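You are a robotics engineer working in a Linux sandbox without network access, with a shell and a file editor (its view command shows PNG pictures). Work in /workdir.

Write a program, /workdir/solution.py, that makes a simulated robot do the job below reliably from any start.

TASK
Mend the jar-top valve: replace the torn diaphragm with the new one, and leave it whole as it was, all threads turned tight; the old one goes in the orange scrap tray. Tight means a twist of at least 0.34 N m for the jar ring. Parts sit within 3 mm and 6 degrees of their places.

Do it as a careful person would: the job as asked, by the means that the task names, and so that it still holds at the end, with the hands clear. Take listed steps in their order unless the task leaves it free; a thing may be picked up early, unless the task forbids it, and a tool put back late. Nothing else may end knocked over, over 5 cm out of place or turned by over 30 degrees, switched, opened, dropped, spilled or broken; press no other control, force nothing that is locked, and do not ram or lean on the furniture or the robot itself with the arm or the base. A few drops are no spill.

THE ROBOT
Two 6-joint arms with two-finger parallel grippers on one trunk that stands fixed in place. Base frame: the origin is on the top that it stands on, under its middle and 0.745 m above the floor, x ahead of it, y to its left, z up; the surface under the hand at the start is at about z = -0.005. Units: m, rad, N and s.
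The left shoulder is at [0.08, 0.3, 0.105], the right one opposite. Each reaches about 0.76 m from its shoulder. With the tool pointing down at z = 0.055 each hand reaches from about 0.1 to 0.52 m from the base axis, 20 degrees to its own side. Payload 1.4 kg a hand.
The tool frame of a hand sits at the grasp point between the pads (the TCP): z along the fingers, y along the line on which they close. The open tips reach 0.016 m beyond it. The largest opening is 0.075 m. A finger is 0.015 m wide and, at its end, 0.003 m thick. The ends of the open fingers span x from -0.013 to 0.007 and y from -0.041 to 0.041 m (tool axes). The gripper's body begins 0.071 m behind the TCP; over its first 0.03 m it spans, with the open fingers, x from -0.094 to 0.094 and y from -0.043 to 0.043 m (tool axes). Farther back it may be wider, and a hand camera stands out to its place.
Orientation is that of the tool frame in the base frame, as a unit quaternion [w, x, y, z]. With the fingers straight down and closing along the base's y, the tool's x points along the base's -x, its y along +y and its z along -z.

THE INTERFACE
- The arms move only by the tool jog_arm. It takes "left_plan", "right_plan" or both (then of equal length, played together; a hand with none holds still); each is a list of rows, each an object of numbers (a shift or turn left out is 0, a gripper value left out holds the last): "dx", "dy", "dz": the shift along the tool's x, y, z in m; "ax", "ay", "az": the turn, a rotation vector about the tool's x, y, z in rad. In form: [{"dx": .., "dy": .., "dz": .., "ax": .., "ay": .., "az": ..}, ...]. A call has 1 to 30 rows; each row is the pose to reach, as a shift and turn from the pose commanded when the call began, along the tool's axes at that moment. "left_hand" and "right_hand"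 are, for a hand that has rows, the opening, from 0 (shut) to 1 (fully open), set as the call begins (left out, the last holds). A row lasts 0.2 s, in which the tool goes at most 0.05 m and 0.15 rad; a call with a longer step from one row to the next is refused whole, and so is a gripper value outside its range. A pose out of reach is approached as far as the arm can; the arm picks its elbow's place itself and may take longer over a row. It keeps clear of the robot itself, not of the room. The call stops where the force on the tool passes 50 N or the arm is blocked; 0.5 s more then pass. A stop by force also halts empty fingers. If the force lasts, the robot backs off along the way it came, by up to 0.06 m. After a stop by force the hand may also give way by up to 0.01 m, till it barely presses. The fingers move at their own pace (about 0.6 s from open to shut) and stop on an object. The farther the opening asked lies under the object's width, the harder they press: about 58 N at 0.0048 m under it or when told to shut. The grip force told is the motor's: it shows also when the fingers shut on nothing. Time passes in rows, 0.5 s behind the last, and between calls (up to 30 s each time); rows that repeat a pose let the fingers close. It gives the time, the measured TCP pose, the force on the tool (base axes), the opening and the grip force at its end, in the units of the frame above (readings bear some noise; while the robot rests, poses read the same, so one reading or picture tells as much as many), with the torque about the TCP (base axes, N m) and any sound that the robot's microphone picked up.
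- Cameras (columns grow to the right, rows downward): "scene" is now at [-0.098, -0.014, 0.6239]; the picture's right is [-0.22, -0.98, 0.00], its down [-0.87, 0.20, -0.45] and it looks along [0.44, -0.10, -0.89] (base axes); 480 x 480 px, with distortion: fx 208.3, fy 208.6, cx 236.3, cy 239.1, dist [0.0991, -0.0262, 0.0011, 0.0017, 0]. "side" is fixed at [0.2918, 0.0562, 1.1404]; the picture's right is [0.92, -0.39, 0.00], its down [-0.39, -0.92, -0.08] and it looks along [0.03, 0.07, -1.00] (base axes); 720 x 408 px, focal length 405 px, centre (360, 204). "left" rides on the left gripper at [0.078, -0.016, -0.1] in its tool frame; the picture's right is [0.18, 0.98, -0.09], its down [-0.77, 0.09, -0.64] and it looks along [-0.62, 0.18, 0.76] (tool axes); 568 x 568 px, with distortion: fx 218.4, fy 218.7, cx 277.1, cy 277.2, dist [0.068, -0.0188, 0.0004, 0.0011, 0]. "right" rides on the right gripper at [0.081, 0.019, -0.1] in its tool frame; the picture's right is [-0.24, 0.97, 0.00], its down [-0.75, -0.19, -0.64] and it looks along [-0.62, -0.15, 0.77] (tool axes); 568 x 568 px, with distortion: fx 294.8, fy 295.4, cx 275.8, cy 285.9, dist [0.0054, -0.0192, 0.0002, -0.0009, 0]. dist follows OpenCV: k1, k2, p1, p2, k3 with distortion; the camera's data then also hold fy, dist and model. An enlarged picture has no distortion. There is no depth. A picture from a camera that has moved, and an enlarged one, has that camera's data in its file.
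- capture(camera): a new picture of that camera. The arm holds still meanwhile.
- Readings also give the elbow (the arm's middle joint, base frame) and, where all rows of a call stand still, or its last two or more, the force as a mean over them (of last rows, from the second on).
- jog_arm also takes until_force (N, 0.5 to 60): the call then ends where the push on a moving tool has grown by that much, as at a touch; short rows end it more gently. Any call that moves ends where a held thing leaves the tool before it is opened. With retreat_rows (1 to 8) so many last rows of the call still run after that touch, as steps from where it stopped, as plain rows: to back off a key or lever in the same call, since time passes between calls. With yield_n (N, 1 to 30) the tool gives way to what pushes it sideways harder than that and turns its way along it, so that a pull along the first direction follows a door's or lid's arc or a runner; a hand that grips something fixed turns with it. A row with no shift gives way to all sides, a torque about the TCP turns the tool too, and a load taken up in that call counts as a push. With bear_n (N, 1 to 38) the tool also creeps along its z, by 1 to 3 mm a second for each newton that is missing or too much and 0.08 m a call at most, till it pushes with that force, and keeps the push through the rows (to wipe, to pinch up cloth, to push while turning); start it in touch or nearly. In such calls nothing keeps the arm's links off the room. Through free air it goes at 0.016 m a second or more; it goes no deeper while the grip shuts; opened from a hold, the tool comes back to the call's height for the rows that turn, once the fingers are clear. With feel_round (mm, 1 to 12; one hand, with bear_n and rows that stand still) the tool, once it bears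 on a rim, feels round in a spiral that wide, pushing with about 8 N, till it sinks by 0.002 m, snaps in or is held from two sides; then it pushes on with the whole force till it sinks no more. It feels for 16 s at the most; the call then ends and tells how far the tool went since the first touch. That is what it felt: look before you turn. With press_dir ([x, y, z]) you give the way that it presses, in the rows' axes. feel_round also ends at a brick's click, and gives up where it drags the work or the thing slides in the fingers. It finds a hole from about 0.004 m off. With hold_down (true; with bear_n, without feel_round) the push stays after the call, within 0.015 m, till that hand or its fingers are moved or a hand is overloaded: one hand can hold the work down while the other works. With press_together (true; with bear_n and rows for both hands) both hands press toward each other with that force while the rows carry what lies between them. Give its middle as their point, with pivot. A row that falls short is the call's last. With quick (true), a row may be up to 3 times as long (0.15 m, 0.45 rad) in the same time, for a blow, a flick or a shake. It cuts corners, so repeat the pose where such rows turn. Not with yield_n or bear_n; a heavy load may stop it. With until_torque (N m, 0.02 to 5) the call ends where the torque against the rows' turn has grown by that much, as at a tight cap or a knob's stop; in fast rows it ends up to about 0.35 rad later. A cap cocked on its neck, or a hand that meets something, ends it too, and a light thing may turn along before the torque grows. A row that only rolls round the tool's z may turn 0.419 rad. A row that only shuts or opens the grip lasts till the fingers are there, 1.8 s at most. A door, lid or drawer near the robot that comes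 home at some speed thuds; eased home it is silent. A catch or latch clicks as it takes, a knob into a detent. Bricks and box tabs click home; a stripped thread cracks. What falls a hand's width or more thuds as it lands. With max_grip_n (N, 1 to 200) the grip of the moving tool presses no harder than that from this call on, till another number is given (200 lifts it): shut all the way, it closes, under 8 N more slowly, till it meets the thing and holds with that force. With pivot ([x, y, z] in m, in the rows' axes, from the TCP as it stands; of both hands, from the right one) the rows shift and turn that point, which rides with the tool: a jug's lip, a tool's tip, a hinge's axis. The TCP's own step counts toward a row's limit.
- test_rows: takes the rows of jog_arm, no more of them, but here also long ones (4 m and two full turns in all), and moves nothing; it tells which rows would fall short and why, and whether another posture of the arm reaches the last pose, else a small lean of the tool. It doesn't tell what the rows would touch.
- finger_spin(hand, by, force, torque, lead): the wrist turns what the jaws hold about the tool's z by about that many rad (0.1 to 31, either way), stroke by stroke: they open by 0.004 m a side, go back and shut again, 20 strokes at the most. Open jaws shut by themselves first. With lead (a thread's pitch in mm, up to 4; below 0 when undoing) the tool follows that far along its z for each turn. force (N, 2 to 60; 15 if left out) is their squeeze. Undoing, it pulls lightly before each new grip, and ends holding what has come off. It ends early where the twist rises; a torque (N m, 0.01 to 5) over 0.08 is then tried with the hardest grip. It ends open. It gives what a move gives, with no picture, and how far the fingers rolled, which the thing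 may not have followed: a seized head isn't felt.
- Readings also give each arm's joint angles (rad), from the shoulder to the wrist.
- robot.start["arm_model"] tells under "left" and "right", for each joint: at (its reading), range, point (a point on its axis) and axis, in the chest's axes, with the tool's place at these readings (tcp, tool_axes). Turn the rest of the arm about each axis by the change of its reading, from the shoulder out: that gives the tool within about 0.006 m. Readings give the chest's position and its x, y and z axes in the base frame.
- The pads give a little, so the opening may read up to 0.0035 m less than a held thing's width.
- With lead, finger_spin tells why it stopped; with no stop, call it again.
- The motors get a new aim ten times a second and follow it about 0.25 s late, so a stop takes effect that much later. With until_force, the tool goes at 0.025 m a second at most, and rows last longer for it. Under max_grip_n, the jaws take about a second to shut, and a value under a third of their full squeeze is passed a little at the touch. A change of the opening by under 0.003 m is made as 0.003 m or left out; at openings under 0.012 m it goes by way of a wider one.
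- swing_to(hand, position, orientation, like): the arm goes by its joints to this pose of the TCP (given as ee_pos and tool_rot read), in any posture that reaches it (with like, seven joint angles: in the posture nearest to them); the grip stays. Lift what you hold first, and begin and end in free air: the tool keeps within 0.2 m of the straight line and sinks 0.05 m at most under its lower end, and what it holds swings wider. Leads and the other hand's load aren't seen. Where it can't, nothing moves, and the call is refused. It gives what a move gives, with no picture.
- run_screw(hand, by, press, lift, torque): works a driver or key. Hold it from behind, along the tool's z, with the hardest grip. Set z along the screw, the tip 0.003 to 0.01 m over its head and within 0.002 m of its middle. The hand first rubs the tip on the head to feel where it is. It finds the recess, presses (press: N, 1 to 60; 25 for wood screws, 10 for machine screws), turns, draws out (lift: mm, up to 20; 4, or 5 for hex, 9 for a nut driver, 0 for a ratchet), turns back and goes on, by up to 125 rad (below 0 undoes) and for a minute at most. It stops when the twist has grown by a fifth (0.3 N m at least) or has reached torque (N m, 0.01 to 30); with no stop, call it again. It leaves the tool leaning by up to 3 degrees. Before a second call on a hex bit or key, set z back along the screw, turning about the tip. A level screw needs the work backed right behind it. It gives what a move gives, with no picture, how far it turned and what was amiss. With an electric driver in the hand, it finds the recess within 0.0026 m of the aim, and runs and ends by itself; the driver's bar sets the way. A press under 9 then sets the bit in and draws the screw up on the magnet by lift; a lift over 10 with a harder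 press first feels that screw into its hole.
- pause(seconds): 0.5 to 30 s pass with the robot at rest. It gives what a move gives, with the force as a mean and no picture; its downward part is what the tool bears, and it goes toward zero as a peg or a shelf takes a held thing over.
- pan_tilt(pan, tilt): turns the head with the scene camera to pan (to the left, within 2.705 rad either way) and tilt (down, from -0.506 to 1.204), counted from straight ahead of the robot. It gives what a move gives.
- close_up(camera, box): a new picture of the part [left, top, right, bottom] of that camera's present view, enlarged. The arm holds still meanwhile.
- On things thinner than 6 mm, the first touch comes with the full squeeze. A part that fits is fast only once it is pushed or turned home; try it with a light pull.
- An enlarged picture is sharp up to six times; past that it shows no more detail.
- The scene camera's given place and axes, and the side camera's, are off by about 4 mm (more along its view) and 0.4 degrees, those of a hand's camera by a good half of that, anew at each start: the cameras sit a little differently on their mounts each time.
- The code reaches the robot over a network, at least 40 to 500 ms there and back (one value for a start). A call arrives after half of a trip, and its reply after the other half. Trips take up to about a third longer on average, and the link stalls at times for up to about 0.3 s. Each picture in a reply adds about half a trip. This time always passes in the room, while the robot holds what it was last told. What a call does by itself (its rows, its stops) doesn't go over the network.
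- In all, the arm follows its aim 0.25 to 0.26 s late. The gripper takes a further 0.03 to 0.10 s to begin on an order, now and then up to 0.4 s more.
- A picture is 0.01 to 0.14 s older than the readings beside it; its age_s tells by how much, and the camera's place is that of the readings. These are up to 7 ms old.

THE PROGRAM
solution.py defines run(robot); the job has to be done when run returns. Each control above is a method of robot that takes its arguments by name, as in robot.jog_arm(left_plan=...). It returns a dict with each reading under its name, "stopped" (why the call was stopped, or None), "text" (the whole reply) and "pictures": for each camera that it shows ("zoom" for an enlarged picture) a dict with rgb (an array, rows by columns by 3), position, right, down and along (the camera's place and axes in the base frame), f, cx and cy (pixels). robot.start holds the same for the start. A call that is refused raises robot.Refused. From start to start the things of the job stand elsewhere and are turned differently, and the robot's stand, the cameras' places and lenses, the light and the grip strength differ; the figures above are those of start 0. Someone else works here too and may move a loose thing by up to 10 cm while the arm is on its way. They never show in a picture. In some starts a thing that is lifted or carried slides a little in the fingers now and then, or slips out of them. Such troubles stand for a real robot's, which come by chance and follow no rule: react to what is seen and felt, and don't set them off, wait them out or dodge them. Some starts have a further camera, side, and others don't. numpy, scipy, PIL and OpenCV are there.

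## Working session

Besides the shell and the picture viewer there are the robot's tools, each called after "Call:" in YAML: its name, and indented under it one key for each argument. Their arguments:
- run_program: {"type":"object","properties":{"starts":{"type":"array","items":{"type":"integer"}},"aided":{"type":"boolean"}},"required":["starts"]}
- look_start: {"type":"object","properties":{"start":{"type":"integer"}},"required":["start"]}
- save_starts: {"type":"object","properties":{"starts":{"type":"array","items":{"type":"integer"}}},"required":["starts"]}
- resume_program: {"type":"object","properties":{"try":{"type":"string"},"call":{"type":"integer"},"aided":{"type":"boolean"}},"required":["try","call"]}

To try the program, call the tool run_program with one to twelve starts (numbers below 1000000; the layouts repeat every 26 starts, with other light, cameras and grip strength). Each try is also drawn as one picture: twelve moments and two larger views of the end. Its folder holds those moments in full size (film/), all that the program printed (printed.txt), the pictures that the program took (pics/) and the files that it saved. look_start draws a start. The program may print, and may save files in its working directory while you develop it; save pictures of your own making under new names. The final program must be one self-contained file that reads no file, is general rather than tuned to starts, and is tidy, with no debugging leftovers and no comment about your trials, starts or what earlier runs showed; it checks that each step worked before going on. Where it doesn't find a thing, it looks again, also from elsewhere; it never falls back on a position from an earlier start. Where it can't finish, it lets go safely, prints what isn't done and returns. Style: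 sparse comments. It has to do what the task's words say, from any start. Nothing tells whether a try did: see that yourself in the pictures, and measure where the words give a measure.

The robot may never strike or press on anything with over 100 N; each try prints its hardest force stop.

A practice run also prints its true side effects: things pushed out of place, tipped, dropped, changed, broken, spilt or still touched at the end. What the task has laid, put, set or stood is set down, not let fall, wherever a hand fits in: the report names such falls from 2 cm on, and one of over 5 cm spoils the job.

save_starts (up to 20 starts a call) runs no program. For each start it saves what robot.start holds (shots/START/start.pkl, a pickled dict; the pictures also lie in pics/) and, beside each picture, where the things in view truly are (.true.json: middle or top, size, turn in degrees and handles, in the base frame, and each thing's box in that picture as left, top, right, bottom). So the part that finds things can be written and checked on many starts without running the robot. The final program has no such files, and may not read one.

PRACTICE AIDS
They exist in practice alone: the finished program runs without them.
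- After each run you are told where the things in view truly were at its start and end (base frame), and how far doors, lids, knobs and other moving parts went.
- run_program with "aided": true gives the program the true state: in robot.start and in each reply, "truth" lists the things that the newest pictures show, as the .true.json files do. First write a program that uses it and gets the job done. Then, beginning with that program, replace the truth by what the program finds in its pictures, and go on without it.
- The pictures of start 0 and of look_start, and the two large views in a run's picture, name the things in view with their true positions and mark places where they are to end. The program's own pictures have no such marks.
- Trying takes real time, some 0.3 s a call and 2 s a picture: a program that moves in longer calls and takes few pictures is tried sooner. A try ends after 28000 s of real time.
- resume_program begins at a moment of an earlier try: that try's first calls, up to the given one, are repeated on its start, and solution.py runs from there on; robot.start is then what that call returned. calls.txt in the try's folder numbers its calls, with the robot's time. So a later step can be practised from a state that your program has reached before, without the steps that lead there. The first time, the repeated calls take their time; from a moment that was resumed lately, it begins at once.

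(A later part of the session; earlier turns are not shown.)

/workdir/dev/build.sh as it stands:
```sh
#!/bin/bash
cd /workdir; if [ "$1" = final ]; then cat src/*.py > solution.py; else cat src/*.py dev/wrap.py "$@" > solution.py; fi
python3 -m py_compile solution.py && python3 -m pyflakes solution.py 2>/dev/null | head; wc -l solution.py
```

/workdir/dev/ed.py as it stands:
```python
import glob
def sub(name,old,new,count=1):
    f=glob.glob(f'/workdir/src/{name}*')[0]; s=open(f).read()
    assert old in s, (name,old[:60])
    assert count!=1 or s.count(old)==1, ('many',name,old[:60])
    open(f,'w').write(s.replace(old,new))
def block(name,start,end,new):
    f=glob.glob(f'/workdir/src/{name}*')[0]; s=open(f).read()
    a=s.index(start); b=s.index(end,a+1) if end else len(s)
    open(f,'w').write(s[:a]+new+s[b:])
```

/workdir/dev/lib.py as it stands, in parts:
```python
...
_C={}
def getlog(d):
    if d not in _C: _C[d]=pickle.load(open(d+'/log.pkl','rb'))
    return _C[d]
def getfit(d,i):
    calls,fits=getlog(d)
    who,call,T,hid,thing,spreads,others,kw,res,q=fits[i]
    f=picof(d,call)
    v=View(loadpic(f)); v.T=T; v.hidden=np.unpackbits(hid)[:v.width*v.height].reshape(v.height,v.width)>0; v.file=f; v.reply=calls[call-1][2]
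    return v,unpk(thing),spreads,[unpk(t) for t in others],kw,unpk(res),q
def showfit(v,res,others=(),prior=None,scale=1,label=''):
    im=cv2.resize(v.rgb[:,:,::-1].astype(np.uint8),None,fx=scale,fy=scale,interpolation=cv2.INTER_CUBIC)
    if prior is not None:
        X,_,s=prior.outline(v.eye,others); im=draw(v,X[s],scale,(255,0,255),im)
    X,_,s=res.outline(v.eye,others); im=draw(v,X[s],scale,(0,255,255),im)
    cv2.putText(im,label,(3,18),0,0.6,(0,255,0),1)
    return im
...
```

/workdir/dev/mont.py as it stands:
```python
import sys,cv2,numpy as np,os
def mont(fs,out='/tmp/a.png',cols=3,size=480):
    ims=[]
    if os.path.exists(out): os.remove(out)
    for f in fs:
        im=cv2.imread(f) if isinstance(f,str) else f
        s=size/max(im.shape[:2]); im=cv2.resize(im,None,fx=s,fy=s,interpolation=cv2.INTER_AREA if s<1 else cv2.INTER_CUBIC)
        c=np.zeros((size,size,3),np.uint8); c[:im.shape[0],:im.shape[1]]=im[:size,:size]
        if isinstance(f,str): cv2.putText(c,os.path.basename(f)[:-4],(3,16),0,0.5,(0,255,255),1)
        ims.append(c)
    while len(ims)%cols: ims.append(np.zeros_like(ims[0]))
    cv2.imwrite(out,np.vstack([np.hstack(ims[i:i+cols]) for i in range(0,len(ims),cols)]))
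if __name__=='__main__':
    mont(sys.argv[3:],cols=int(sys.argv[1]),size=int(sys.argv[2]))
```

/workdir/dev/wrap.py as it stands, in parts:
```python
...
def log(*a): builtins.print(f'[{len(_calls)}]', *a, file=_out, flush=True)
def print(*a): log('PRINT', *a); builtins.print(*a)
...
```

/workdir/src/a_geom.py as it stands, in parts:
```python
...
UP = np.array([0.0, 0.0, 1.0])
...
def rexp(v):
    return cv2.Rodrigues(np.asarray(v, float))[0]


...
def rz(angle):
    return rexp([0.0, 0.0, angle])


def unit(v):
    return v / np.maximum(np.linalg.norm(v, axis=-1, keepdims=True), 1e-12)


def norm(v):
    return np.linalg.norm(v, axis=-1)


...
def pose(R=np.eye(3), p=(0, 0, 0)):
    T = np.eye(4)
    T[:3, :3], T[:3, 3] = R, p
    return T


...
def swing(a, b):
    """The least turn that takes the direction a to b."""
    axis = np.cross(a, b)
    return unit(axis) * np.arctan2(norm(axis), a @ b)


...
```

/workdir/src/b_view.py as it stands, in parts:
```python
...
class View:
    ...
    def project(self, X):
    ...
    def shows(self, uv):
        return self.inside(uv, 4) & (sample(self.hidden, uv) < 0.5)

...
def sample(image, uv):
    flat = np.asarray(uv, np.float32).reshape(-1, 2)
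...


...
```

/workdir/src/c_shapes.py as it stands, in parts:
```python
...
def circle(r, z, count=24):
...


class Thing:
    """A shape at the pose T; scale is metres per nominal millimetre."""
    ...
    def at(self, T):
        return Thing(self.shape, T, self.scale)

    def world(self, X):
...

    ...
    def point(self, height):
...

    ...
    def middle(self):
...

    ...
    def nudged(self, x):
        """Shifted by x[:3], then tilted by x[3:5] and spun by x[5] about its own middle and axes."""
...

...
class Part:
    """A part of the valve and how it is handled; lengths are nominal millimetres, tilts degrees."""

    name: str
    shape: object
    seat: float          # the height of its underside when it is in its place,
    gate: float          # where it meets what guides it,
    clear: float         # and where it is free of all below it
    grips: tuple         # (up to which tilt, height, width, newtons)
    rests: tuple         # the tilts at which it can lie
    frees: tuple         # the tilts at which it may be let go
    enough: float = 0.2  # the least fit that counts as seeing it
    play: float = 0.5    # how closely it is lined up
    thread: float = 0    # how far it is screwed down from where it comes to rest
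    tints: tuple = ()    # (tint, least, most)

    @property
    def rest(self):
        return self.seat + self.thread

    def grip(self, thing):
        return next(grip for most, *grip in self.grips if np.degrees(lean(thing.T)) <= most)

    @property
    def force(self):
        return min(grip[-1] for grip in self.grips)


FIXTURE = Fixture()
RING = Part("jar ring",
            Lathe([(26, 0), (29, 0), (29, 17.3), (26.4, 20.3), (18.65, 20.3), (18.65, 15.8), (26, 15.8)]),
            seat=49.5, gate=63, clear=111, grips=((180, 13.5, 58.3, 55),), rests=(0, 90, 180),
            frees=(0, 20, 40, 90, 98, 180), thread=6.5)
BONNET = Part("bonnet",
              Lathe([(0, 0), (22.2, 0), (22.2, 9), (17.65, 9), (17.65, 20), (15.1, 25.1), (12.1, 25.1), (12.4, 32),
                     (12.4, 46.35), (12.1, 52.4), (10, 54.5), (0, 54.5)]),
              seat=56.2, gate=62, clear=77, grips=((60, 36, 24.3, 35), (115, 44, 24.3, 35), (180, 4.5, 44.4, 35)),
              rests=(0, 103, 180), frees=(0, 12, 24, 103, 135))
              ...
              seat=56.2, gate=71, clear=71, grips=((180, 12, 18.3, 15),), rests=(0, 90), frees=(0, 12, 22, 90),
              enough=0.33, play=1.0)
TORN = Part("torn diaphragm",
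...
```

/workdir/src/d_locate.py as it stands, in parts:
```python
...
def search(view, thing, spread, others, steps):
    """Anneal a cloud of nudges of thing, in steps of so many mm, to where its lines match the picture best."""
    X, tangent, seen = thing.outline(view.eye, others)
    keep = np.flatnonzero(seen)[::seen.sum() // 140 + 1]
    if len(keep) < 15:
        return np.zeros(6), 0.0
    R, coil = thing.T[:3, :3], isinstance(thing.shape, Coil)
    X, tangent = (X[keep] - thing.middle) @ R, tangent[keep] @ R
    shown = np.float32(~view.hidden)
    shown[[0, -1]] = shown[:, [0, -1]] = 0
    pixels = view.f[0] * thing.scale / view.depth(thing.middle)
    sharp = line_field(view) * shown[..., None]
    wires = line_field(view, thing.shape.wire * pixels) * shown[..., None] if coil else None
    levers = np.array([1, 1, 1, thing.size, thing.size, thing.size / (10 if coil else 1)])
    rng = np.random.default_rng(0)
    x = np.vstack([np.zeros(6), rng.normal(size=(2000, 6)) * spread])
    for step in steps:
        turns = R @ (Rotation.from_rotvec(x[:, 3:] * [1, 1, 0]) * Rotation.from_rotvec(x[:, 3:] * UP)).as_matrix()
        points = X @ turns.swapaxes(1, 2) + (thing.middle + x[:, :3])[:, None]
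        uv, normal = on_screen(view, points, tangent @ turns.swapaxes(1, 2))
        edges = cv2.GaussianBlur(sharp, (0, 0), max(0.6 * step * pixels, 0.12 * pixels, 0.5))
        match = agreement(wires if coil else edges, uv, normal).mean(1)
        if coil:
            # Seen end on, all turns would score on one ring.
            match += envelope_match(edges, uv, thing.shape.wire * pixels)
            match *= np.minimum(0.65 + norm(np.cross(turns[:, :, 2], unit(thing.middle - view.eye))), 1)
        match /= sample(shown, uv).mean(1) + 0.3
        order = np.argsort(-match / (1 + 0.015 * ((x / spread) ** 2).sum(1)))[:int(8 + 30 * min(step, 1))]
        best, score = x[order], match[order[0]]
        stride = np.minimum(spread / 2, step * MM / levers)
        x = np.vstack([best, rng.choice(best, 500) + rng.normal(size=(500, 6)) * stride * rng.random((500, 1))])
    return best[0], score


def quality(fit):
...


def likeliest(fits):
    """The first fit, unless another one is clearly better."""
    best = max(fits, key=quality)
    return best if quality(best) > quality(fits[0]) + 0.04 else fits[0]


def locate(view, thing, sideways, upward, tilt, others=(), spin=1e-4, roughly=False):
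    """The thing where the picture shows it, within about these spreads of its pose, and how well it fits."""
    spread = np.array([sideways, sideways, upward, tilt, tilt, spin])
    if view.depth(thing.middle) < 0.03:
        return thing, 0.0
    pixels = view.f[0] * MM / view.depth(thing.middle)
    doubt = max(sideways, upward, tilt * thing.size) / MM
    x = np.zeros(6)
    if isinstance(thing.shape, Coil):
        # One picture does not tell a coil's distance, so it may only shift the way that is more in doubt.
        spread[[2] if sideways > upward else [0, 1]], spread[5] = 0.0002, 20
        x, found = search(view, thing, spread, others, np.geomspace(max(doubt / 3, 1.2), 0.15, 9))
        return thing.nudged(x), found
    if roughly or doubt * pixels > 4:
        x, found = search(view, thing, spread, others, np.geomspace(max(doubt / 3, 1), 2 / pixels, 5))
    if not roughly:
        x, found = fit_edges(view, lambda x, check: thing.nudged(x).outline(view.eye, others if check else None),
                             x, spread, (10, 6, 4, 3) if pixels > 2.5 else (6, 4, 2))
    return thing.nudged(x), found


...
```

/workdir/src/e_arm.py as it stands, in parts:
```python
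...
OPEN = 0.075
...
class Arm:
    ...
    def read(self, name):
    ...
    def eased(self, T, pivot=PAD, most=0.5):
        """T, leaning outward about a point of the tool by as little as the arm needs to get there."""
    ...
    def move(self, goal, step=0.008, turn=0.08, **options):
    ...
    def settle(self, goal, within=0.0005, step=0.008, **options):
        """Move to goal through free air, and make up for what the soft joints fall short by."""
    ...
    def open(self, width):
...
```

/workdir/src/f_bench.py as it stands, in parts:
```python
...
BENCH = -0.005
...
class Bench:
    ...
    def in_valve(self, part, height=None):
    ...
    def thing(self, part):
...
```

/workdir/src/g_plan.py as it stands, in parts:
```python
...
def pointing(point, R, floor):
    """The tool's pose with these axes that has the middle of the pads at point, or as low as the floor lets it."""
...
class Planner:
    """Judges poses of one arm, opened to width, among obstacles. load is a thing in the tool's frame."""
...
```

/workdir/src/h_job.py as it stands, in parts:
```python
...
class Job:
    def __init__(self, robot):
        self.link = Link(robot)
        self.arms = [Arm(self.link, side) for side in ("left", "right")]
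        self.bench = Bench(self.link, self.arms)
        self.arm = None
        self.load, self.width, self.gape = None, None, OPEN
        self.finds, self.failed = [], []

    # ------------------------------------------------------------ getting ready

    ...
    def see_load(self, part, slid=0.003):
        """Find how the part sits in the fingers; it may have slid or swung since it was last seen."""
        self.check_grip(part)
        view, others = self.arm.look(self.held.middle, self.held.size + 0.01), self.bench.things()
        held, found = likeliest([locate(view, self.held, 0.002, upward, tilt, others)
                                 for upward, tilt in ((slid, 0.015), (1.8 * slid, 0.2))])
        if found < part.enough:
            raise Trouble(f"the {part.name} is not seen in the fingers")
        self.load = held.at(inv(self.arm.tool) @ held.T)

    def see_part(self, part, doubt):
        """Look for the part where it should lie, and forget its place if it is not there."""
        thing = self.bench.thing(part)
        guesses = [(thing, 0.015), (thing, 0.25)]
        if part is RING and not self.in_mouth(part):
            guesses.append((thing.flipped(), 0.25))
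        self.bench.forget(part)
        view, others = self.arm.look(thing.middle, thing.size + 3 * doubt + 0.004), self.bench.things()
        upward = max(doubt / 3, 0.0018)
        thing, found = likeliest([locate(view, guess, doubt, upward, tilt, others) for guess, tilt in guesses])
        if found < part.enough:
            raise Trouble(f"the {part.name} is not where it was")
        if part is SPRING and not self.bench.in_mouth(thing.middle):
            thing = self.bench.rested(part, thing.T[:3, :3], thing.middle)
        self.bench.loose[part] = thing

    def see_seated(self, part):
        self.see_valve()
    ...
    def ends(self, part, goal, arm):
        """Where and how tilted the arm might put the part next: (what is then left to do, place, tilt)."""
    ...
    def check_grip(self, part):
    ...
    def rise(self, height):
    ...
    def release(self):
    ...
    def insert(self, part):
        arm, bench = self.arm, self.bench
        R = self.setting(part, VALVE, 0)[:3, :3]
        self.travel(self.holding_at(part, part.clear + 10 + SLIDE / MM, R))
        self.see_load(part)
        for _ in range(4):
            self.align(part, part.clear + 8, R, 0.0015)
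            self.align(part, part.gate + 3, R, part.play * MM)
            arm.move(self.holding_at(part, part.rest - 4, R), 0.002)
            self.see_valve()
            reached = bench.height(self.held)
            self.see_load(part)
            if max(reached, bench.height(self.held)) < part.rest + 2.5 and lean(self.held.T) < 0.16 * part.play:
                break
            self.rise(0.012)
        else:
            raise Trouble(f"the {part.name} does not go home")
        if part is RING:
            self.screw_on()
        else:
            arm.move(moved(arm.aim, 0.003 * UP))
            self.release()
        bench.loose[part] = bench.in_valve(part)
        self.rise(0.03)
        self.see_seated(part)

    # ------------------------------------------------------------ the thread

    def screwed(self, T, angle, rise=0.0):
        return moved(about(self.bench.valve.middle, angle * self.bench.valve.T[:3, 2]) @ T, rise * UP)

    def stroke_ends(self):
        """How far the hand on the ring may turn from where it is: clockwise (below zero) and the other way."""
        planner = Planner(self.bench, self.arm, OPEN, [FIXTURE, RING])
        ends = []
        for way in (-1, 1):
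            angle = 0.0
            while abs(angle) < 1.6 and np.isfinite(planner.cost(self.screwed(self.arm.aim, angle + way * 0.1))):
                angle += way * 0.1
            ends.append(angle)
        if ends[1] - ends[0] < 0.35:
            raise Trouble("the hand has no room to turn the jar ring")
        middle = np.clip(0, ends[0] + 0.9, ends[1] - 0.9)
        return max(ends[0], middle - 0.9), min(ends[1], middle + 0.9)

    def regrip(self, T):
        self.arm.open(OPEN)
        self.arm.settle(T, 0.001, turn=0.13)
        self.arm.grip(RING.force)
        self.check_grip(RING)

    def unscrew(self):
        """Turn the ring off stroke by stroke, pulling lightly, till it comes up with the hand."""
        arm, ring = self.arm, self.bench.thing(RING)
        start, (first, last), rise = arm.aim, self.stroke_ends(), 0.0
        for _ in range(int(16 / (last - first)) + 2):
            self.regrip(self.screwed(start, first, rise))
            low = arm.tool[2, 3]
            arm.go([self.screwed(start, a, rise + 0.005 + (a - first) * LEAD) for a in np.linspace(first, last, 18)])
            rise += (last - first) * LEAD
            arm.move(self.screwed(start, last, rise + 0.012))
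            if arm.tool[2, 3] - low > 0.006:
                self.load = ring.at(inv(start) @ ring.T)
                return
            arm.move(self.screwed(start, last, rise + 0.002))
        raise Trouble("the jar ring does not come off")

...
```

View /tmp/a.png

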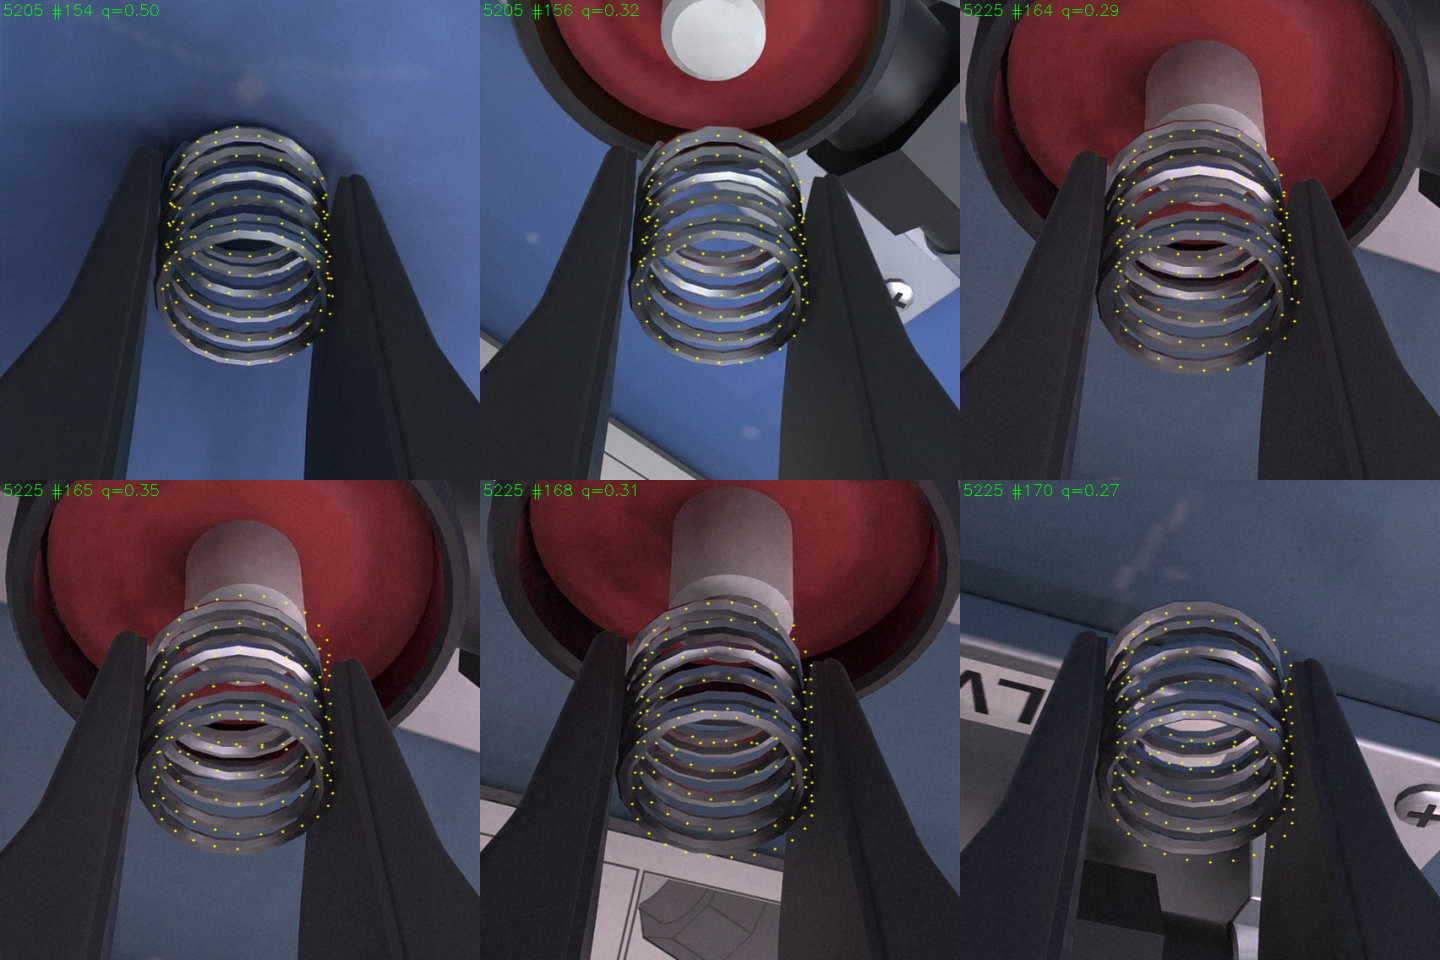

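```bash
cd /workdir/dev && python3 - <<'E'
from ed import *
sub('d','''    """Anneal a cloud of nudges of thing, in steps of so many mm, to where its lines match the picture best."""
''','''    """Anneal a cloud of nudges of thing, in steps of so many mm, to where its lines match the picture best.

    The spreads of the shift count away from the camera, across its view and upward.
    """
''')
sub('d','''    X, tangent = (X[keep] - thing.middle) @ R, tangent[keep] @ R
''','''    X, tangent = (X[keep] - thing.middle) @ R, tangent[keep] @ R
    ray = unit(thing.middle - view.eye)
    axes = rz(np.arctan2(ray[1], ray[0]))
''')
sub('d','(thing.middle + x[:, :3])[:, None]','(thing.middle + x[:, :3] @ axes.T)[:, None]')
sub('d','np.cross(turns[:, :, 2], unit(thing.middle - view.eye))','np.cross(turns[:, :, 2], ray)')
sub('d','    return best[0], score\n','    return np.r_[axes @ best[0, :3], best[0, 3:]], score\n')
sub('d','''so it may only shift the way that is more in doubt.
        spread[[2] if sideways > upward else [0, 1]], spread[5]''','''so it either keeps its height or its range.
        spread[2 if sideways > upward else 0], spread[5]''')
E
cat > t_load.py <<'E'
from lib import *
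import lib
ds=sorted(glob.glob('/workdir/runs/02[56]_*')+glob.glob('/workdir/runs/030_*')+glob.glob('/workdir/runs/04[12]_*'))[int(sys.argv[1])::2]
R=[]
for d in ds:
    calls,fits=getlog(d)
    ids=[i for i,f in enumerate(fits) if f[0]=='see_load' and f[4][0]=='spring']
    for i,k in zip(ids[::2],ids[1::2]):
        row=[]
        for n in (i,k):
            v,t,sp,o,kw,res,q=getfit(d,n); r,f=locate(v,t,*sp,o,**kw)
            row+=[q,f,np.degrees(norm(swing(t.T[:3,2],res.T[:3,2]))),np.degrees(norm(swing(t.T[:3,2],r.T[:3,2]))),(r.middle-t.middle)@v.T[:3,0]*1e3]
        R.append(row)
        if row[1]<0.42 or row[6]>row[1]+0.04: print(d[-12:],i,np.array(row),flush=True)
    lib._C.clear()
np.save(f'/tmp/load{sys.argv[1]}.npy',R)
E
export OMP_NUM_THREADS=1; timeout 570 python3 t_load.py 0 > /tmp/l0.txt & timeout 570 python3 t_load.py 1 > /tmp/l1.txt; wait; cat /tmp/l0.txt /tmp/l1.txt | head -40; python3 -c "
import numpy as np
np.set_printoptions(precision=2,suppress=True,linewidth=170)
R=np.vstack([np.load(f'/tmp/load{i}.npy') for i in (0,1)]); print(len(R)); print(np.percentile(R,[0,1,5,50,95,99,100],axis=0).T); print((R[:,5]>R[:,0]+.04).sum(),(R[:,6]>R[:,1]+.04).sum())"
```

```text
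/025_start52 122 [ 0.54  0.52  0.89  0.31  0.16  0.56  0.57  2.16  3.31 -0.23]
/025_start63 55 [0.59 0.58 0.63 0.39 0.14 0.63 0.62 2.16 1.74 0.1 ]
30_start1001 145 [ 0.43  0.45  0.56  1.5  -0.04  0.37  0.5   5.23  4.99 -0.07]
30_start1001 149 [ 0.56  0.57  0.41  1.06 -0.04  0.6   0.61  1.84  3.12 -0.06]
30_start1009 63 [ 0.63  0.62  1.12  0.67 -0.01  0.66  0.67  2.58  4.53 -0.24]
30_start1009 126 [0.36 0.36 1.27 0.8  0.42 0.46 0.46 9.52 7.31 0.53]
30_start1009 130 [ 0.5   0.5   0.16  0.07  0.02  0.5   0.56  0.78 12.67 -0.01]
30_start1009 138 [ 0.46  0.45  1.22  0.73 -0.12  0.5   0.53 10.64  6.22 -0.17]
30_start1009 142 [0.48 0.48 0.14 0.56 0.03 0.55 0.55 9.32 8.85 0.04]
30_start1009 146 [ 0.48  0.48  0.41  0.11 -0.16  0.55  0.55 16.44 17.08 -0.19]
30_start1009 150 [ 0.55  0.55  0.73  0.54 -0.1   0.65  0.67  5.92  7.44 -0.68]
41_start3015 390 [ 0.39  0.39  0.72  0.75  0.29  0.4   0.42  0.77  1.09 -0.07]
41_start3015 396 [ 0.41  0.41  0.29  0.25 -0.1   0.31  0.42 14.08  0.55 -0.11]
42_start5205 170 [0.52 0.53 1.08 1.12 0.74 0.56 0.57 0.36 0.41 0.06]
42_start5217 158 [ 0.5   0.5   0.62  0.38 -0.07  0.53  0.55  2.24  3.91 -0.38]
/025_start62 56 [0.49 0.45 0.74 0.86 0.21 0.49 0.49 2.52 2.99 0.37]
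/025_start66 130 [ 0.41  0.41  0.53  0.76  0.    0.42  0.42  1.33  1.34 -0.04]
/025_start66 133 [ 0.41  0.41  0.35  0.14  0.08  0.43  0.43  0.96  0.9  -0.08]
30_start1006 122 [ 0.32  0.33  1.3   0.32 -2.02  0.39  0.4   5.7   5.9  -0.13]
30_start1006 126 [ 0.35  0.39  1.09  1.4  -0.55  0.48  0.48  9.39  8.74  0.67]
42_start5225 73 [0.41 0.32 0.19 0.7  1.69 0.43 0.34 1.93 2.98 1.99]
42_start5225 168 [ 0.31  0.3   0.91  0.24  0.11  0.35  0.3  16.1   3.98 -1.62]
42_start5225 170 [ 0.27  0.3   1.21  0.1  -2.21  0.33  0.33  8.13 12.59 -0.85]
42_start5225 199 [0.44 0.36 1.77 1.33 1.12 0.33 0.38 8.83 5.27 1.01]
363
[[ 0.27  0.32  0.44  0.58  0.73  0.76  0.77]
 [ 0.3   0.34  0.45  0.58  0.72  0.76  0.77]
 [ 0.    0.01  0.05  0.33  1.15  1.37  1.98]
 [ 0.    0.01  0.03  0.29  1.    1.43  1.59]
 [-2.21 -1.14 -0.36 -0.01  0.19  0.54  1.69]
 [ 0.31  0.33  0.42  0.59  0.73  0.76  0.77]
 [ 0.3   0.36  0.46  0.59  0.73  0.76  0.77]
 [ 0.03  0.07  0.18  0.88  6.8  15.66 16.54]
 [ 0.    0.02  0.14  0.94  4.95 12.62 17.08]
 [-1.62 -0.92 -0.45 -0.04  0.21  0.59  1.99]]
12 16
```

```bash
cd /workdir && grep -E "spring q" runs/042_start5225/out.txt | cut -c1-130 | awk 'NR%2==1' | head -24; cd dev; python3 - <<'E'
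from lib import *
ims=[]
for d,ids in (('042_start5225',(73,168,170)),('030_start1009',(126,146)),('030_start1006',(122,))):
  for i in ids:
    v,t,sp,o,kw,res,q=getfit('/workdir/runs/'+d,i)
    x,f=search(v,t,np.array([.003,.002,.003,.05,.05,20]),o,np.geomspace(1.5,0.1,25)); r=t.nudged(x)
    print(d,i,x[:3]*1e3,np.degrees(x[3:5]),f,t.scale)
    im=showfit(v,r,o,None,2,label=f'{d} #{i} q={f:.2f}'); c=(v.project(r.middle)*2).astype(int); h=int(im.shape[0]*.32)
    ims.append(im[c[1]-h:c[1]+h,c[0]-h:c[0]+h])
mont(ims,cols=3,size=420)
E
```

```text
[128]   fit#69 see_part spring q=0.69 d [-0.1  0.  -0. ] dt 0.2 rel [-0.1  0.  66.3] low [-0.  -0.1 56.2] lean 0.3
[133]   fit#71 see_load spring q=0.63 d [ 0.1 -0.2  0. ] dt 0.3 rel [ 0.1 -0.1 66.3] low [ 0.  -0.  56.2] lean 0.4
[136]   fit#73 see_load spring q=0.41 d [ 0.  0. -0.] dt 0.2 rel [-78.9 136.6  37.8] low [-111.1 -111.8   27.7] lean 0.4
[144]   fit#75 see_part spring q=0.76 d [-0.1  0.2 -0. ] dt 0.4 rel [-77.1 134.1  10. ] low [-109.2 -109.5   -0. ] lean 0.4
[262]   fit#150 see_part spring q=0.80 d [0.5 0.7 0.1] dt 0.8 rel [-76.4 134.2   9.7] low [-109.4 -108.9   -0.6] lean 0.8
[266]   fit#152 see_part spring q=0.66 d [-0.2 -1.4  0. ] dt 0.7 rel [-76.6 132.8   9.6] low [-108.1 -108.7   -0.6] lean 0.7
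[271]   fit#154 see_load spring q=0.48 d [0.1 1.  0.1] dt 1.0 rel [-76.5 133.5   9.7] low [-108.8 -108.8   -0.6] lean 1.0
[274]   fit#156 see_load spring q=0.34 d [ 0.  -0.   0.7] dt 1.4 rel [  4.   -0.3 107.4] low [-0.7  3.7 97.3] lean 1.1
[281]   fit#160 see_load spring q=0.37 d [-0.1  0.  -0.1] dt 0.8 rel [ 0.6 -0.1 90.5] low [-0.3  0.7 80.4] lean 1.1
[285]   fit#164 see_load spring q=0.29 d [ 0.   0.1 -0.1] dt 0.7 rel [-0.3 -0.3 84.5] low [ 0.4 -0.3 74.4] lean 0.5
[289]   fit#168 see_load spring q=0.31 d [0.1 0.1 0.9] dt 0.9 rel [-0.8 -0.2 84. ] low [ 0.2 -0.9 73.9] lean 1.0
[292]   fit#170 see_load spring q=0.27 d [0.  0.1 1.7] dt 1.2 rel [-62.4  62.4  39.4] low [-43.9 -76.7  29.3] lean 0.9
[302]   fit#193 see_part spring q=0.86 d [-0.6 -0.2 -0.1] dt 0.3 rel [-59.1  60.2  10.5] low [-42.3 -72.9   0.3] lean 0.4
[307]   fit#195 see_part spring q=0.72 d [-0.3  0.2 -0.1] dt 0.1 rel [-59.3  60.4  10.5] low [-42.5 -73.1   0.4] lean 0.1
[310]   fit#197 see_load spring q=0.56 d [-0.2 -0.3 -0.1] dt 0.5 rel [-59.4  60.3  10.6] low [-42.3 -73.1   0.4] lean 0.5
[313]   fit#199 see_load spring q=0.44 d [-0.1 -0.1 -0.1] dt 1.8 rel [  1.6   0.7 106.9] low [-1.3  1.3 96.8] lean 1.3
[317]   fit#203 see_load spring q=0.59 d [ 0.1 -0.   0. ] dt 0.6 rel [ 0.3  0.1 88.9] low [-0.1  0.2 78.8] lean 0.5
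[320]   fit#207 see_load spring q=0.55 d [ 0.  -0.  -0.1] dt 0.1 rel [ 0.1 -0.2 82.1] low [ 0.   0.1 72. ] lean 0.2
[323]   fit#211 see_load spring q=0.67 d [ 0.1 -0.  -0.3] dt 0.2 rel [ 0.5 -0.6 66. ] low [ 0.5  0.6 55.9] lean 0.2
[328]   fit#215 see_part spring q=0.77 d [ 1.3 -0.7  0.2] dt 0.5 rel [ 0.9 -0.8 65.7] low [ 0.7  1.1 55.7] lean 0.4
042_start5225 73 [ 1.6   1.3  -1.51] [-0.6  -3.81] 0.35579397298380994 0.0010010707867477897
042_start5225 168 [ 3.31  0.21 -2.06] [2.   0.57] 0.3526985287269497 0.0010010707867477897
042_start5225 170 [ 5.89 -0.43 -4.14] [-0.6  -9.68] 0.5595737511845945 0.0010010707867477897
030_start1009 126 [ 3.74 -1.4  -3.14] [-5.16  2.07] 0.5350695919839966 0.001065760077312319
030_start1009 146 [ 5.61 -2.5  -4.48] [-2.75  0.42] 0.6298934808828366 0.001065760077312319
030_start1006 122 [ 0.29 -0.68 -0.21] [-2.86  3.83] 0.40547079454242196 0.0010456594505923794
```

View /tmp/a.png

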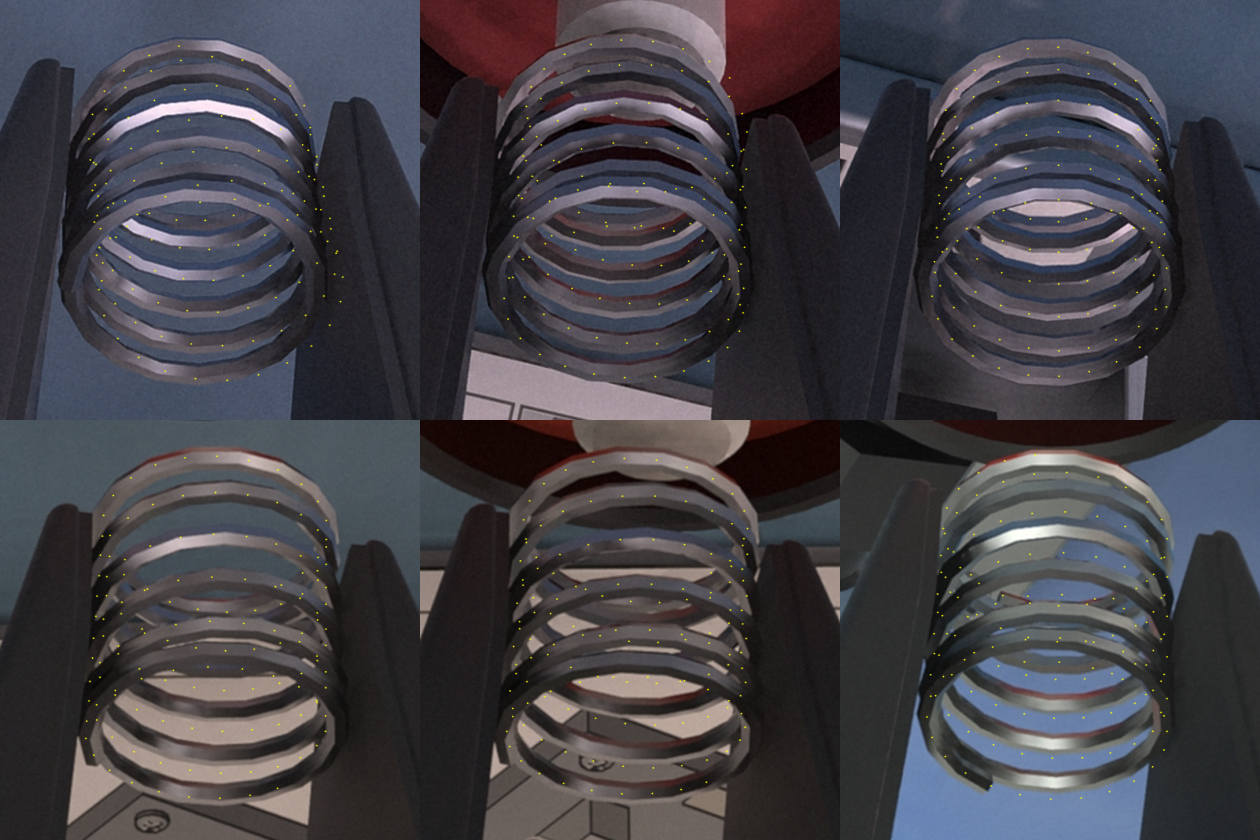

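```bash
cd /workdir/dev && cp src_good4/d_locate.py ../src/d_locate.py && python3 - <<'E'
from ed import *
sub('d','''def likeliest(fits):
    """The first fit, unless another one is clearly better."""
    best = max(fits, key=quality)
    return best if quality(best) > quality(fits[0]) + 0.04 else fits[0]
''','''def likeliest(fits, margin=0.04):
    """The first fit, unless another one is better by the margin."""
    best = max(fits, key=quality)
    return best if quality(best) > quality(fits[0]) + margin else fits[0]
''')
sub('c','''    play: float = 0.5 ''','''    noise: float = 0.04  # by how much equally good fits differ
    play: float = 0.5 ''')
sub('c','enough=0.33, play=1.0','enough=0.33, noise=0.13, play=1.0')
sub('h','''(1.8 * slid, 0.2))])
        if found < part.enough:''','''(1.8 * slid, 0.2))], part.noise)
        if found < 0.2:''')
E
python3 - <<'E'
from lib import *
import lib
def strip(v,t):
    a=np.radians(np.arange(0,360,1.5)); z=np.linspace(47.5,31,50)
    T=pose(rexp(swing(UP,t.T[:3,2])),t.T[:3,3]); u=t.at(T)
    X=u.world(np.stack(np.broadcast_arrays(12.4*np.cos(a+np.pi*0),12.4*np.sin(a),z[:,None]),-1))
    n=np.c_[np.cos(a),np.sin(a),0*a]@T[:3,:3].T
    vis=((unit(v.eye-X)*n).sum(-1)>0.15)&v.shows(v.project(X))
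    return (sample(v.rgb,v.project(X))*vis[...,None])[:,:,::-1].astype(np.uint8)
rows=[]
for d in ('042_start5217','042_start5205','042_start5225'):
    d='/workdir/runs/'+d; calls,fits=getlog(d); col=[]
    for i,f in enumerate(fits):
        if f[0]=='calibrate' and len(col)<3:
            v,t,sp,o,kw,res,q=getfit(d,i); col.append(strip(v,Thing(BONNET.shape,res.T@pose(p=BONNET.seat*res.scale*UP),res.scale)))
    ids=[i for i,f in enumerate(fits) if f[4][0]=='bonnet' and f[0]!='identify'][::2]
    for i in ids[:2]+ids[-7:]:
        v,t,sp,o,kw,res,q=getfit(d,i); col.append(strip(v,res))
    rows.append(np.vstack(col))
cv2.imwrite('/tmp/a.png',cv2.resize(np.hstack(rows),None,fx=2,fy=1.5))
E
```

```text
(no output)
```

View /tmp/a.png

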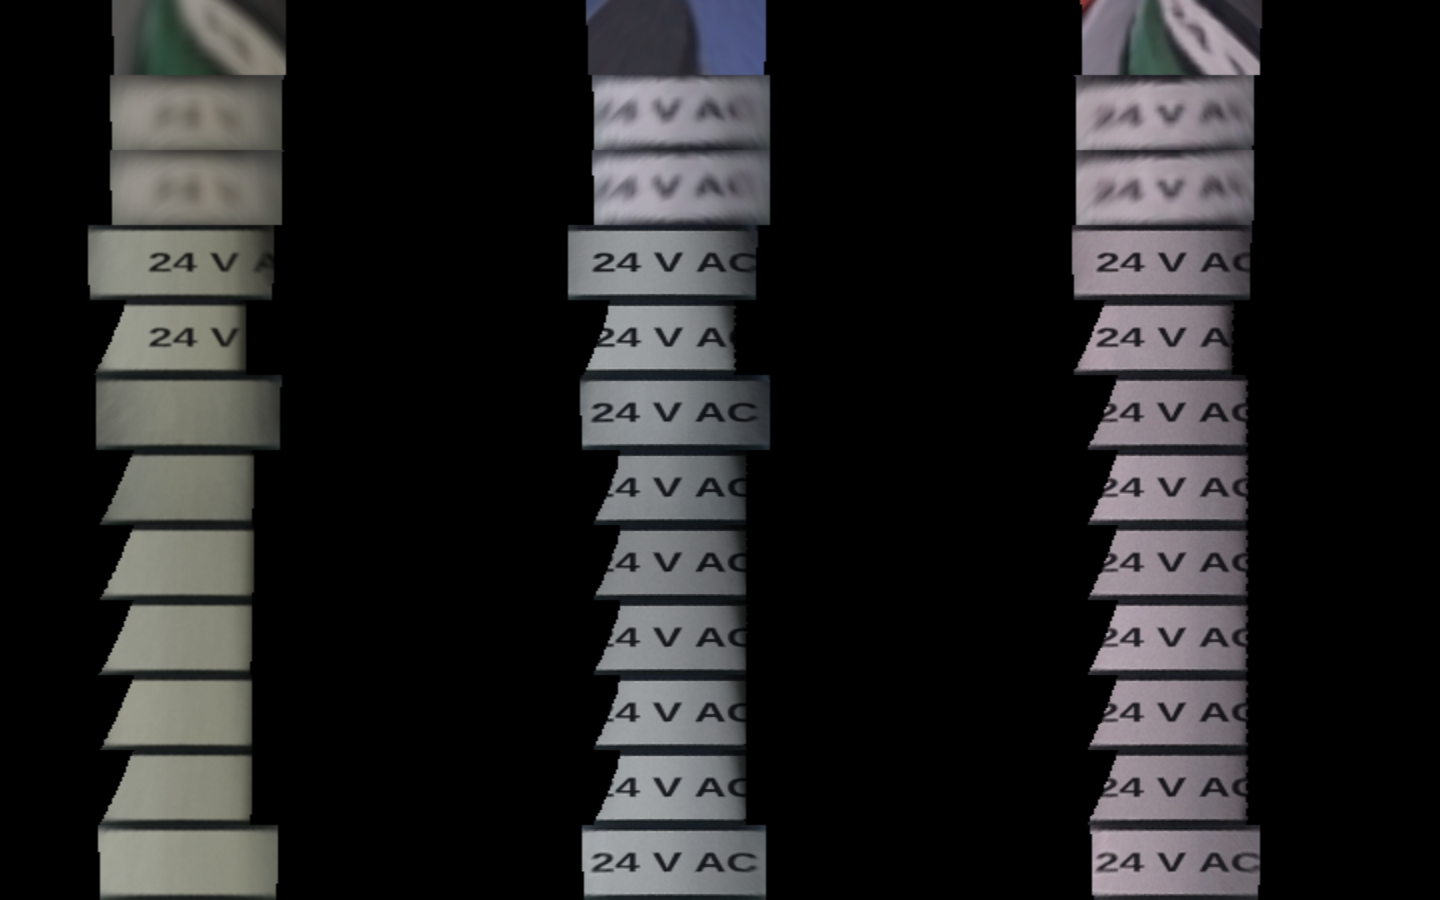

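```bash
cd /workdir/dev && python3 - <<'E'
from ed import *
s=open('../src/d_locate.py').read().rstrip('\n')+'''


def lettering(view, bonnet):
    """The bonnet's label, unrolled degree by degree: its ink, and where view shows it."""
    unspun = bonnet.at(pose(rexp(swing(UP, bonnet.T[:3, 2])), bonnet.point(0)))
    X = unspun.world([circle(12.4, z, 360) for z in np.arange(35, 44, 0.3)])
    uv = view.project(X)
    shown = view.shows(uv) & ((unit(X - X.mean(1, keepdims=True)) * unit(view.eye - X)).sum(2) > 0.25)
    grey = sample(view.rgb.mean(2), uv) + 10
    return np.clip(0.9 - grey / np.percentile(grey, 90, axis=0), 0, 0.4) * shown, np.float32(shown)


def label_turn(now, before):
    """The turn that brings the lettering back to where it was before; half a turn if it is out of sight."""
    ink, shown = before
    matches = []
    for degrees in range(-180, 180):
        turned, visible = np.roll(now, degrees, 2)
        matches.append(2 * (turned * ink).sum() / ((turned ** 2 * shown + ink ** 2 * visible).sum() + 8))
    return np.radians(np.argmax(matches) - 180) if max(matches) > 0.55 else np.pi


'''
open('../src/d_locate.py','w').write(s)
E
cat > t_label.py <<'E'
from lib import *
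import lib
def score(now,before):
    ink,shown=before; m=[]
    for degrees in range(-180,180):
        turned,visible=np.roll(now,degrees,2); m.append(2*(turned*ink).sum()/((turned**2*shown+ink**2*visible).sum()+8))
    m=np.array(m); k=m.argmax(); o=m.copy(); o[max(k-10,0):k+11]=0
    return int(k-180),round(float(m[k]),2),round(float(o.max()),2)
for d in sorted(glob.glob('/workdir/runs/02[47]_*')+glob.glob('/workdir/runs/03[125]_*')+glob.glob('/workdir/runs/041_*')):
    calls,fits=getlog(d)
    ids=[i for i,f in enumerate(fits) if f[4][0]=='bonnet' and f[0]=='see_part'][::2]
    def yaw(r): return ([t['yaw'] for t in r.get('truth') or [] if 'bonnet' in t['name']] or [None])[0]
    Y=[y for y in (yaw(c[2]) for c in calls) if y is not None]
    if not ids or not Y: continue
    L=[];y=[]
    for i in (ids[0],ids[-1]):
        v,t,sp,o,kw,res,q=getfit(d,i); L.append(lettering(v,res)); y.append(yaw(v.reply))
    print(d[14:],'truth',[int(a-Y[0]) for a in y+[Y[-1]]],score(L[1],L[0]),round(float((L[0][0]**2).sum())))
    lib._C.clear()
E
python3 t_label.py
```

```text
024_start0 truth [0, 0, 6] (0, 0.95, 0.44) 74
024_start1 truth [1, 1, 1] (0, 0.94, 0.57) 76
024_start14 truth [0, 1, 1] (-1, 0.93, 0.4) 64
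024_start18 truth [0, -79, -79] (79, 0.87, 0.43) 37
024_start20 truth [0, 0, 0] (0, 0.93, 0.54) 85
024_start23 truth [0, 0, 2] (-62, 0.21, 0.19) 96
024_start24 truth [0, 0, 0] (0, 0.89, 0.36) 61
024_start3 truth [0, 0, 0] (0, 0.94, 0.52) 84
024_start4 truth [0, 0, 0] (0, 0.92, 0.44) 61
024_start9 truth [0, 0, 0] (1, 0.9, 0.39) 71
027_start0 truth [0, 0, 0] (0, 0.93, 0.54) 79
027_start12 truth [0, 0, 0] (0, 0.93, 0.53) 80
027_start13 truth [0, 183, 183] (-107, 0.9, 0.46) 98
027_start21 truth [0, -6, -6] (6, 0.92, 0.41) 72
027_start22 truth [0, 0, 0] (0, 0.93, 0.4) 76
027_start23 truth [0, 163, 163] (-180, 0.0, 0.0) 89
027_start24 truth [0, -39, -39] (39, 0.89, 0.45) 56
027_start25 truth [0, 0, 0] (0, 0.94, 0.54) 87
027_start4 truth [0, 0, 0] (0, 0.89, 0.49) 57
027_start7 truth [0, 166, 165] (-180, 0.0, 0.0) 86
031_start1 truth [0, 0, 0] (0, 0.9, 0.35) 54
031_start10 truth [0, -1, -1] (1, 0.92, 0.52) 84
031_start11 truth [0, 2, 2] (-1, 0.92, 0.42) 81
031_start14 truth [0, -56, -56] (56, 0.79, 0.5) 54
031_start2 truth [0, -2, -2] (2, 0.93, 0.47) 69
031_start3 truth [0, 0, 0] (0, 0.9, 0.39) 45
031_start5 truth [0, 0, 0] (0, 0.93, 0.47) 76
031_start6 truth [0, 1, 1] (0, 0.91, 0.65) 71
031_start8 truth [0, -1, -1] (0, 0.92, 0.44) 87
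031_start9 truth [0, -1, -1] (1, 0.93, 0.54) 90
032_start11 truth [0, 0, 0] (0, 0.9, 0.51) 53
032_start15 truth [0, 0, 0] (0, 0.91, 0.37) 55
032_start16 truth [0, 1, 1] (-1, 0.94, 0.49) 73
032_start17 truth [0, 0, 0] (0, 0.92, 0.51) 76
032_start18 truth [0, -9, -9] (10, 0.91, 0.34) 56
032_start19 truth [1, 1, 1] (0, 0.9, 0.43) 75
032_start20 truth [0, 0, 0] (0, 0.93, 0.44) 71
032_start5 truth [1, 0, 0] (1, 0.92, 0.37) 57
035_start26 truth [0, 11, 11] (-11, 0.93, 0.54) 90
035_start27 truth [0, 7, 7] (-7, 0.93, 0.6) 87
035_start28 truth [0, 80, 80] (-80, 0.9, 0.43) 86
035_start29 truth [0, -2, -2] (2, 0.91, 0.47) 49
035_start31 truth [0, 2, 2] (-2, 0.94, 0.51) 86
035_start32 truth [0, -4, -4] (4, 0.91, 0.45) 73
035_start34 truth [0, 25, 25] (-25, 0.92, 0.5) 80
035_start35 truth [0, 0, 0] (0, 0.92, 0.46) 92
035_start36 truth [0, 0, 0] (0, 0.86, 0.43) 86
041_start3015 truth [0, 0, 0] (0, 0.93, 0.52) 89
```

```bash
cd /workdir/dev && python3 - <<'E'
from lib import *
ims=[]
for d in ('027_start13','024_start23'):
    d='/workdir/runs/'+d; calls,fits=getlog(d)
    ids=[i for i,f in enumerate(fits) if f[4][0]=='bonnet' and f[0]=='see_part'][::2]
    for i in (ids[0],ids[-1]):
        v,t,sp,o,kw,res,q=getfit(d,i); ims.append(showfit(v,res,o,None,label=f'#{i} q={q:.2f}'))
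mont(ims,cols=4,size=350)
for d in ('024_start0','024_start23'):
    calls,fits=getlog('/workdir/runs/'+d); p=None
    for i,c in enumerate(calls):
        t={t['name']:t for t in c[2].get('truth') or []}
        if 'valve bonnet' in t and i>len(calls)-150:
            b=t['valve bonnet']; r=t.get('jar ring',{})
            s=(b['yaw'],b['centre'],b['tilt'],r.get('yaw'),r.get('centre'))
            if s!=p and r.get('centre',[9])[0]-b['centre'][0]<.005: print(d,i,s)
            p=s
E
```

```text
024_start0 336 (-96.0, [0.304, 0.211, 0.025], 11, -149.0, [0.26, 0.147, 0.005])
```

View /tmp/a.png

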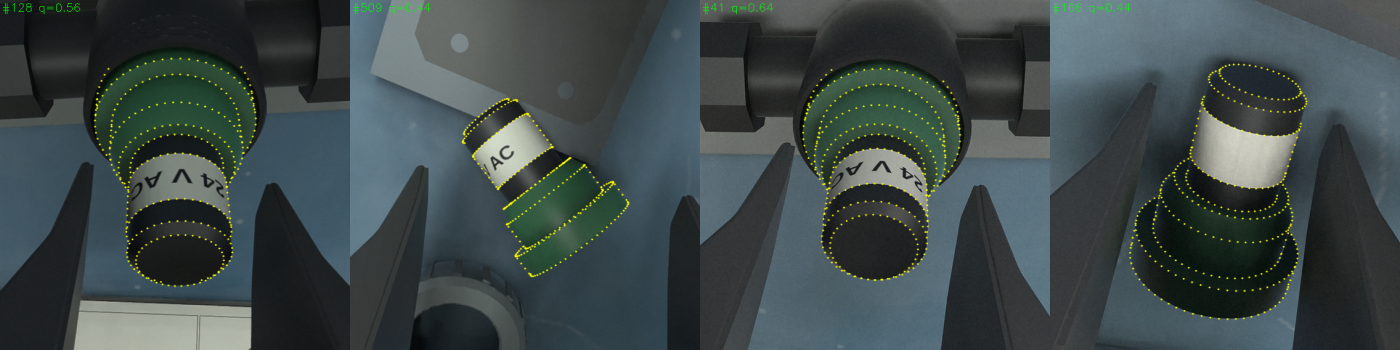

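```bash
cd /workdir/dev && python3 - <<'E'
from ed import *
sub('d','''    ink, shown = before
    matches = []
''','''    ink, shown = before
    if (ink ** 2).sum() < 25:
        return 0.0
    matches = []
''')
sub('d','max(matches) > 0.55','max(matches) > 0.7')
sub('h','''        self.finds, self.failed = [], []

    # ----''','''        self.finds, self.failed, self.labels = [], [], []

    # ----''')
sub('h','''        self.bench.loose[part] = thing

    def see_seated''','''        if part is BONNET:
            self.labels.append(lettering(view, thing))
        self.bench.loose[part] = thing

    def see_seated''')
sub('h','''        bench.loose[part] = bench.in_valve(part)
        self.rise(0.03)
''','''        bench.loose[part] = bench.in_valve(part)
        if part is BONNET:
            self.turn_bonnet()
        self.rise(0.03)
''')
sub('h','------------ the thread','------------ turning')
sub('h','''    def stroke_ends(self):
        """How far the hand on the ring may turn from where it is: clockwise (below zero) and the other way."""
        planner = Planner(self.bench, self.arm, OPEN, [FIXTURE, RING])
''','''    def stroke_ends(self, part):
        """How far the hand on the part may turn from where it is: clockwise (below zero) and the other way."""
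        planner = Planner(self.bench, self.arm, OPEN, [FIXTURE, part])
''')
sub('h','        if ends[1] - ends[0] < 0.35:','        if part is RING and ends[1] - ends[0] < 0.35:')
sub('h','self.stroke_ends()','self.stroke_ends(RING)',2)
sub('h','self.regrip(self.','self.regrip(RING, self.',2)
sub('h','''    def regrip(self, T):
        self.arm.open(OPEN)
        self.arm.settle(T, 0.001, turn=0.13)
        self.arm.grip(RING.force)
        self.check_grip(RING)
''','''    def regrip(self, part, T):
        self.arm.open(OPEN)
        self.arm.settle(T, 0.001, turn=0.13)
        self.arm.grip(part.force)
        self.check_grip(part)

    def turn_bonnet(self):
        """Turn the bonnet in its seat, stroke by stroke, till its label faces the way it did at first."""
        arm, bonnet = self.arm, self.bench.thing(BONNET)
        start = arm.eased(pointing(bonnet.point(BONNET.grip(bonnet)[0]), arm.aim[:3, :3], BENCH))
        first, last = self.stroke_ends(BONNET)
        for _ in range(10):
            self.see_part(BONNET, 0.002)
            angle = label_turn(self.labels[-1], self.labels[0])
            if abs(angle) < 0.05:
                return
            begin = np.clip(-angle, first, last)
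            self.regrip(BONNET, self.screwed(start, begin))
            arm.move(self.screwed(start, np.clip(begin + angle, first, last)))
            self.release()
        print("The bonnet's label is not turned back to where it faced.")
''')
E
cat > x_twist.py <<'E'
_sd = Job.set_down
def _twisted(self, part, place, tilt):
    if part is BONNET and not _state.get('tw'):
        _state['tw'] = 1
        a = [0.09, -0.15, 0.6, -1.2, 1.6, -1.9, 2.6, 3.1][int(self.bench.valve.middle[0] * 1e6) % 8]
        log('TWIST', np.degrees(a))
        self.load.T = self.load.T @ pose(rz(a / 2))
        _sd(self, part, place, tilt)
        t = self.bench.loose[part]; t.T = t.T @ pose(rz(a / 2))
        return
    _sd(self, part, place, tilt)
Job.set_down = _twisted
E
cd ..; dev/build.sh dev/x_twist.py
```

```text
1955 solution.py
```

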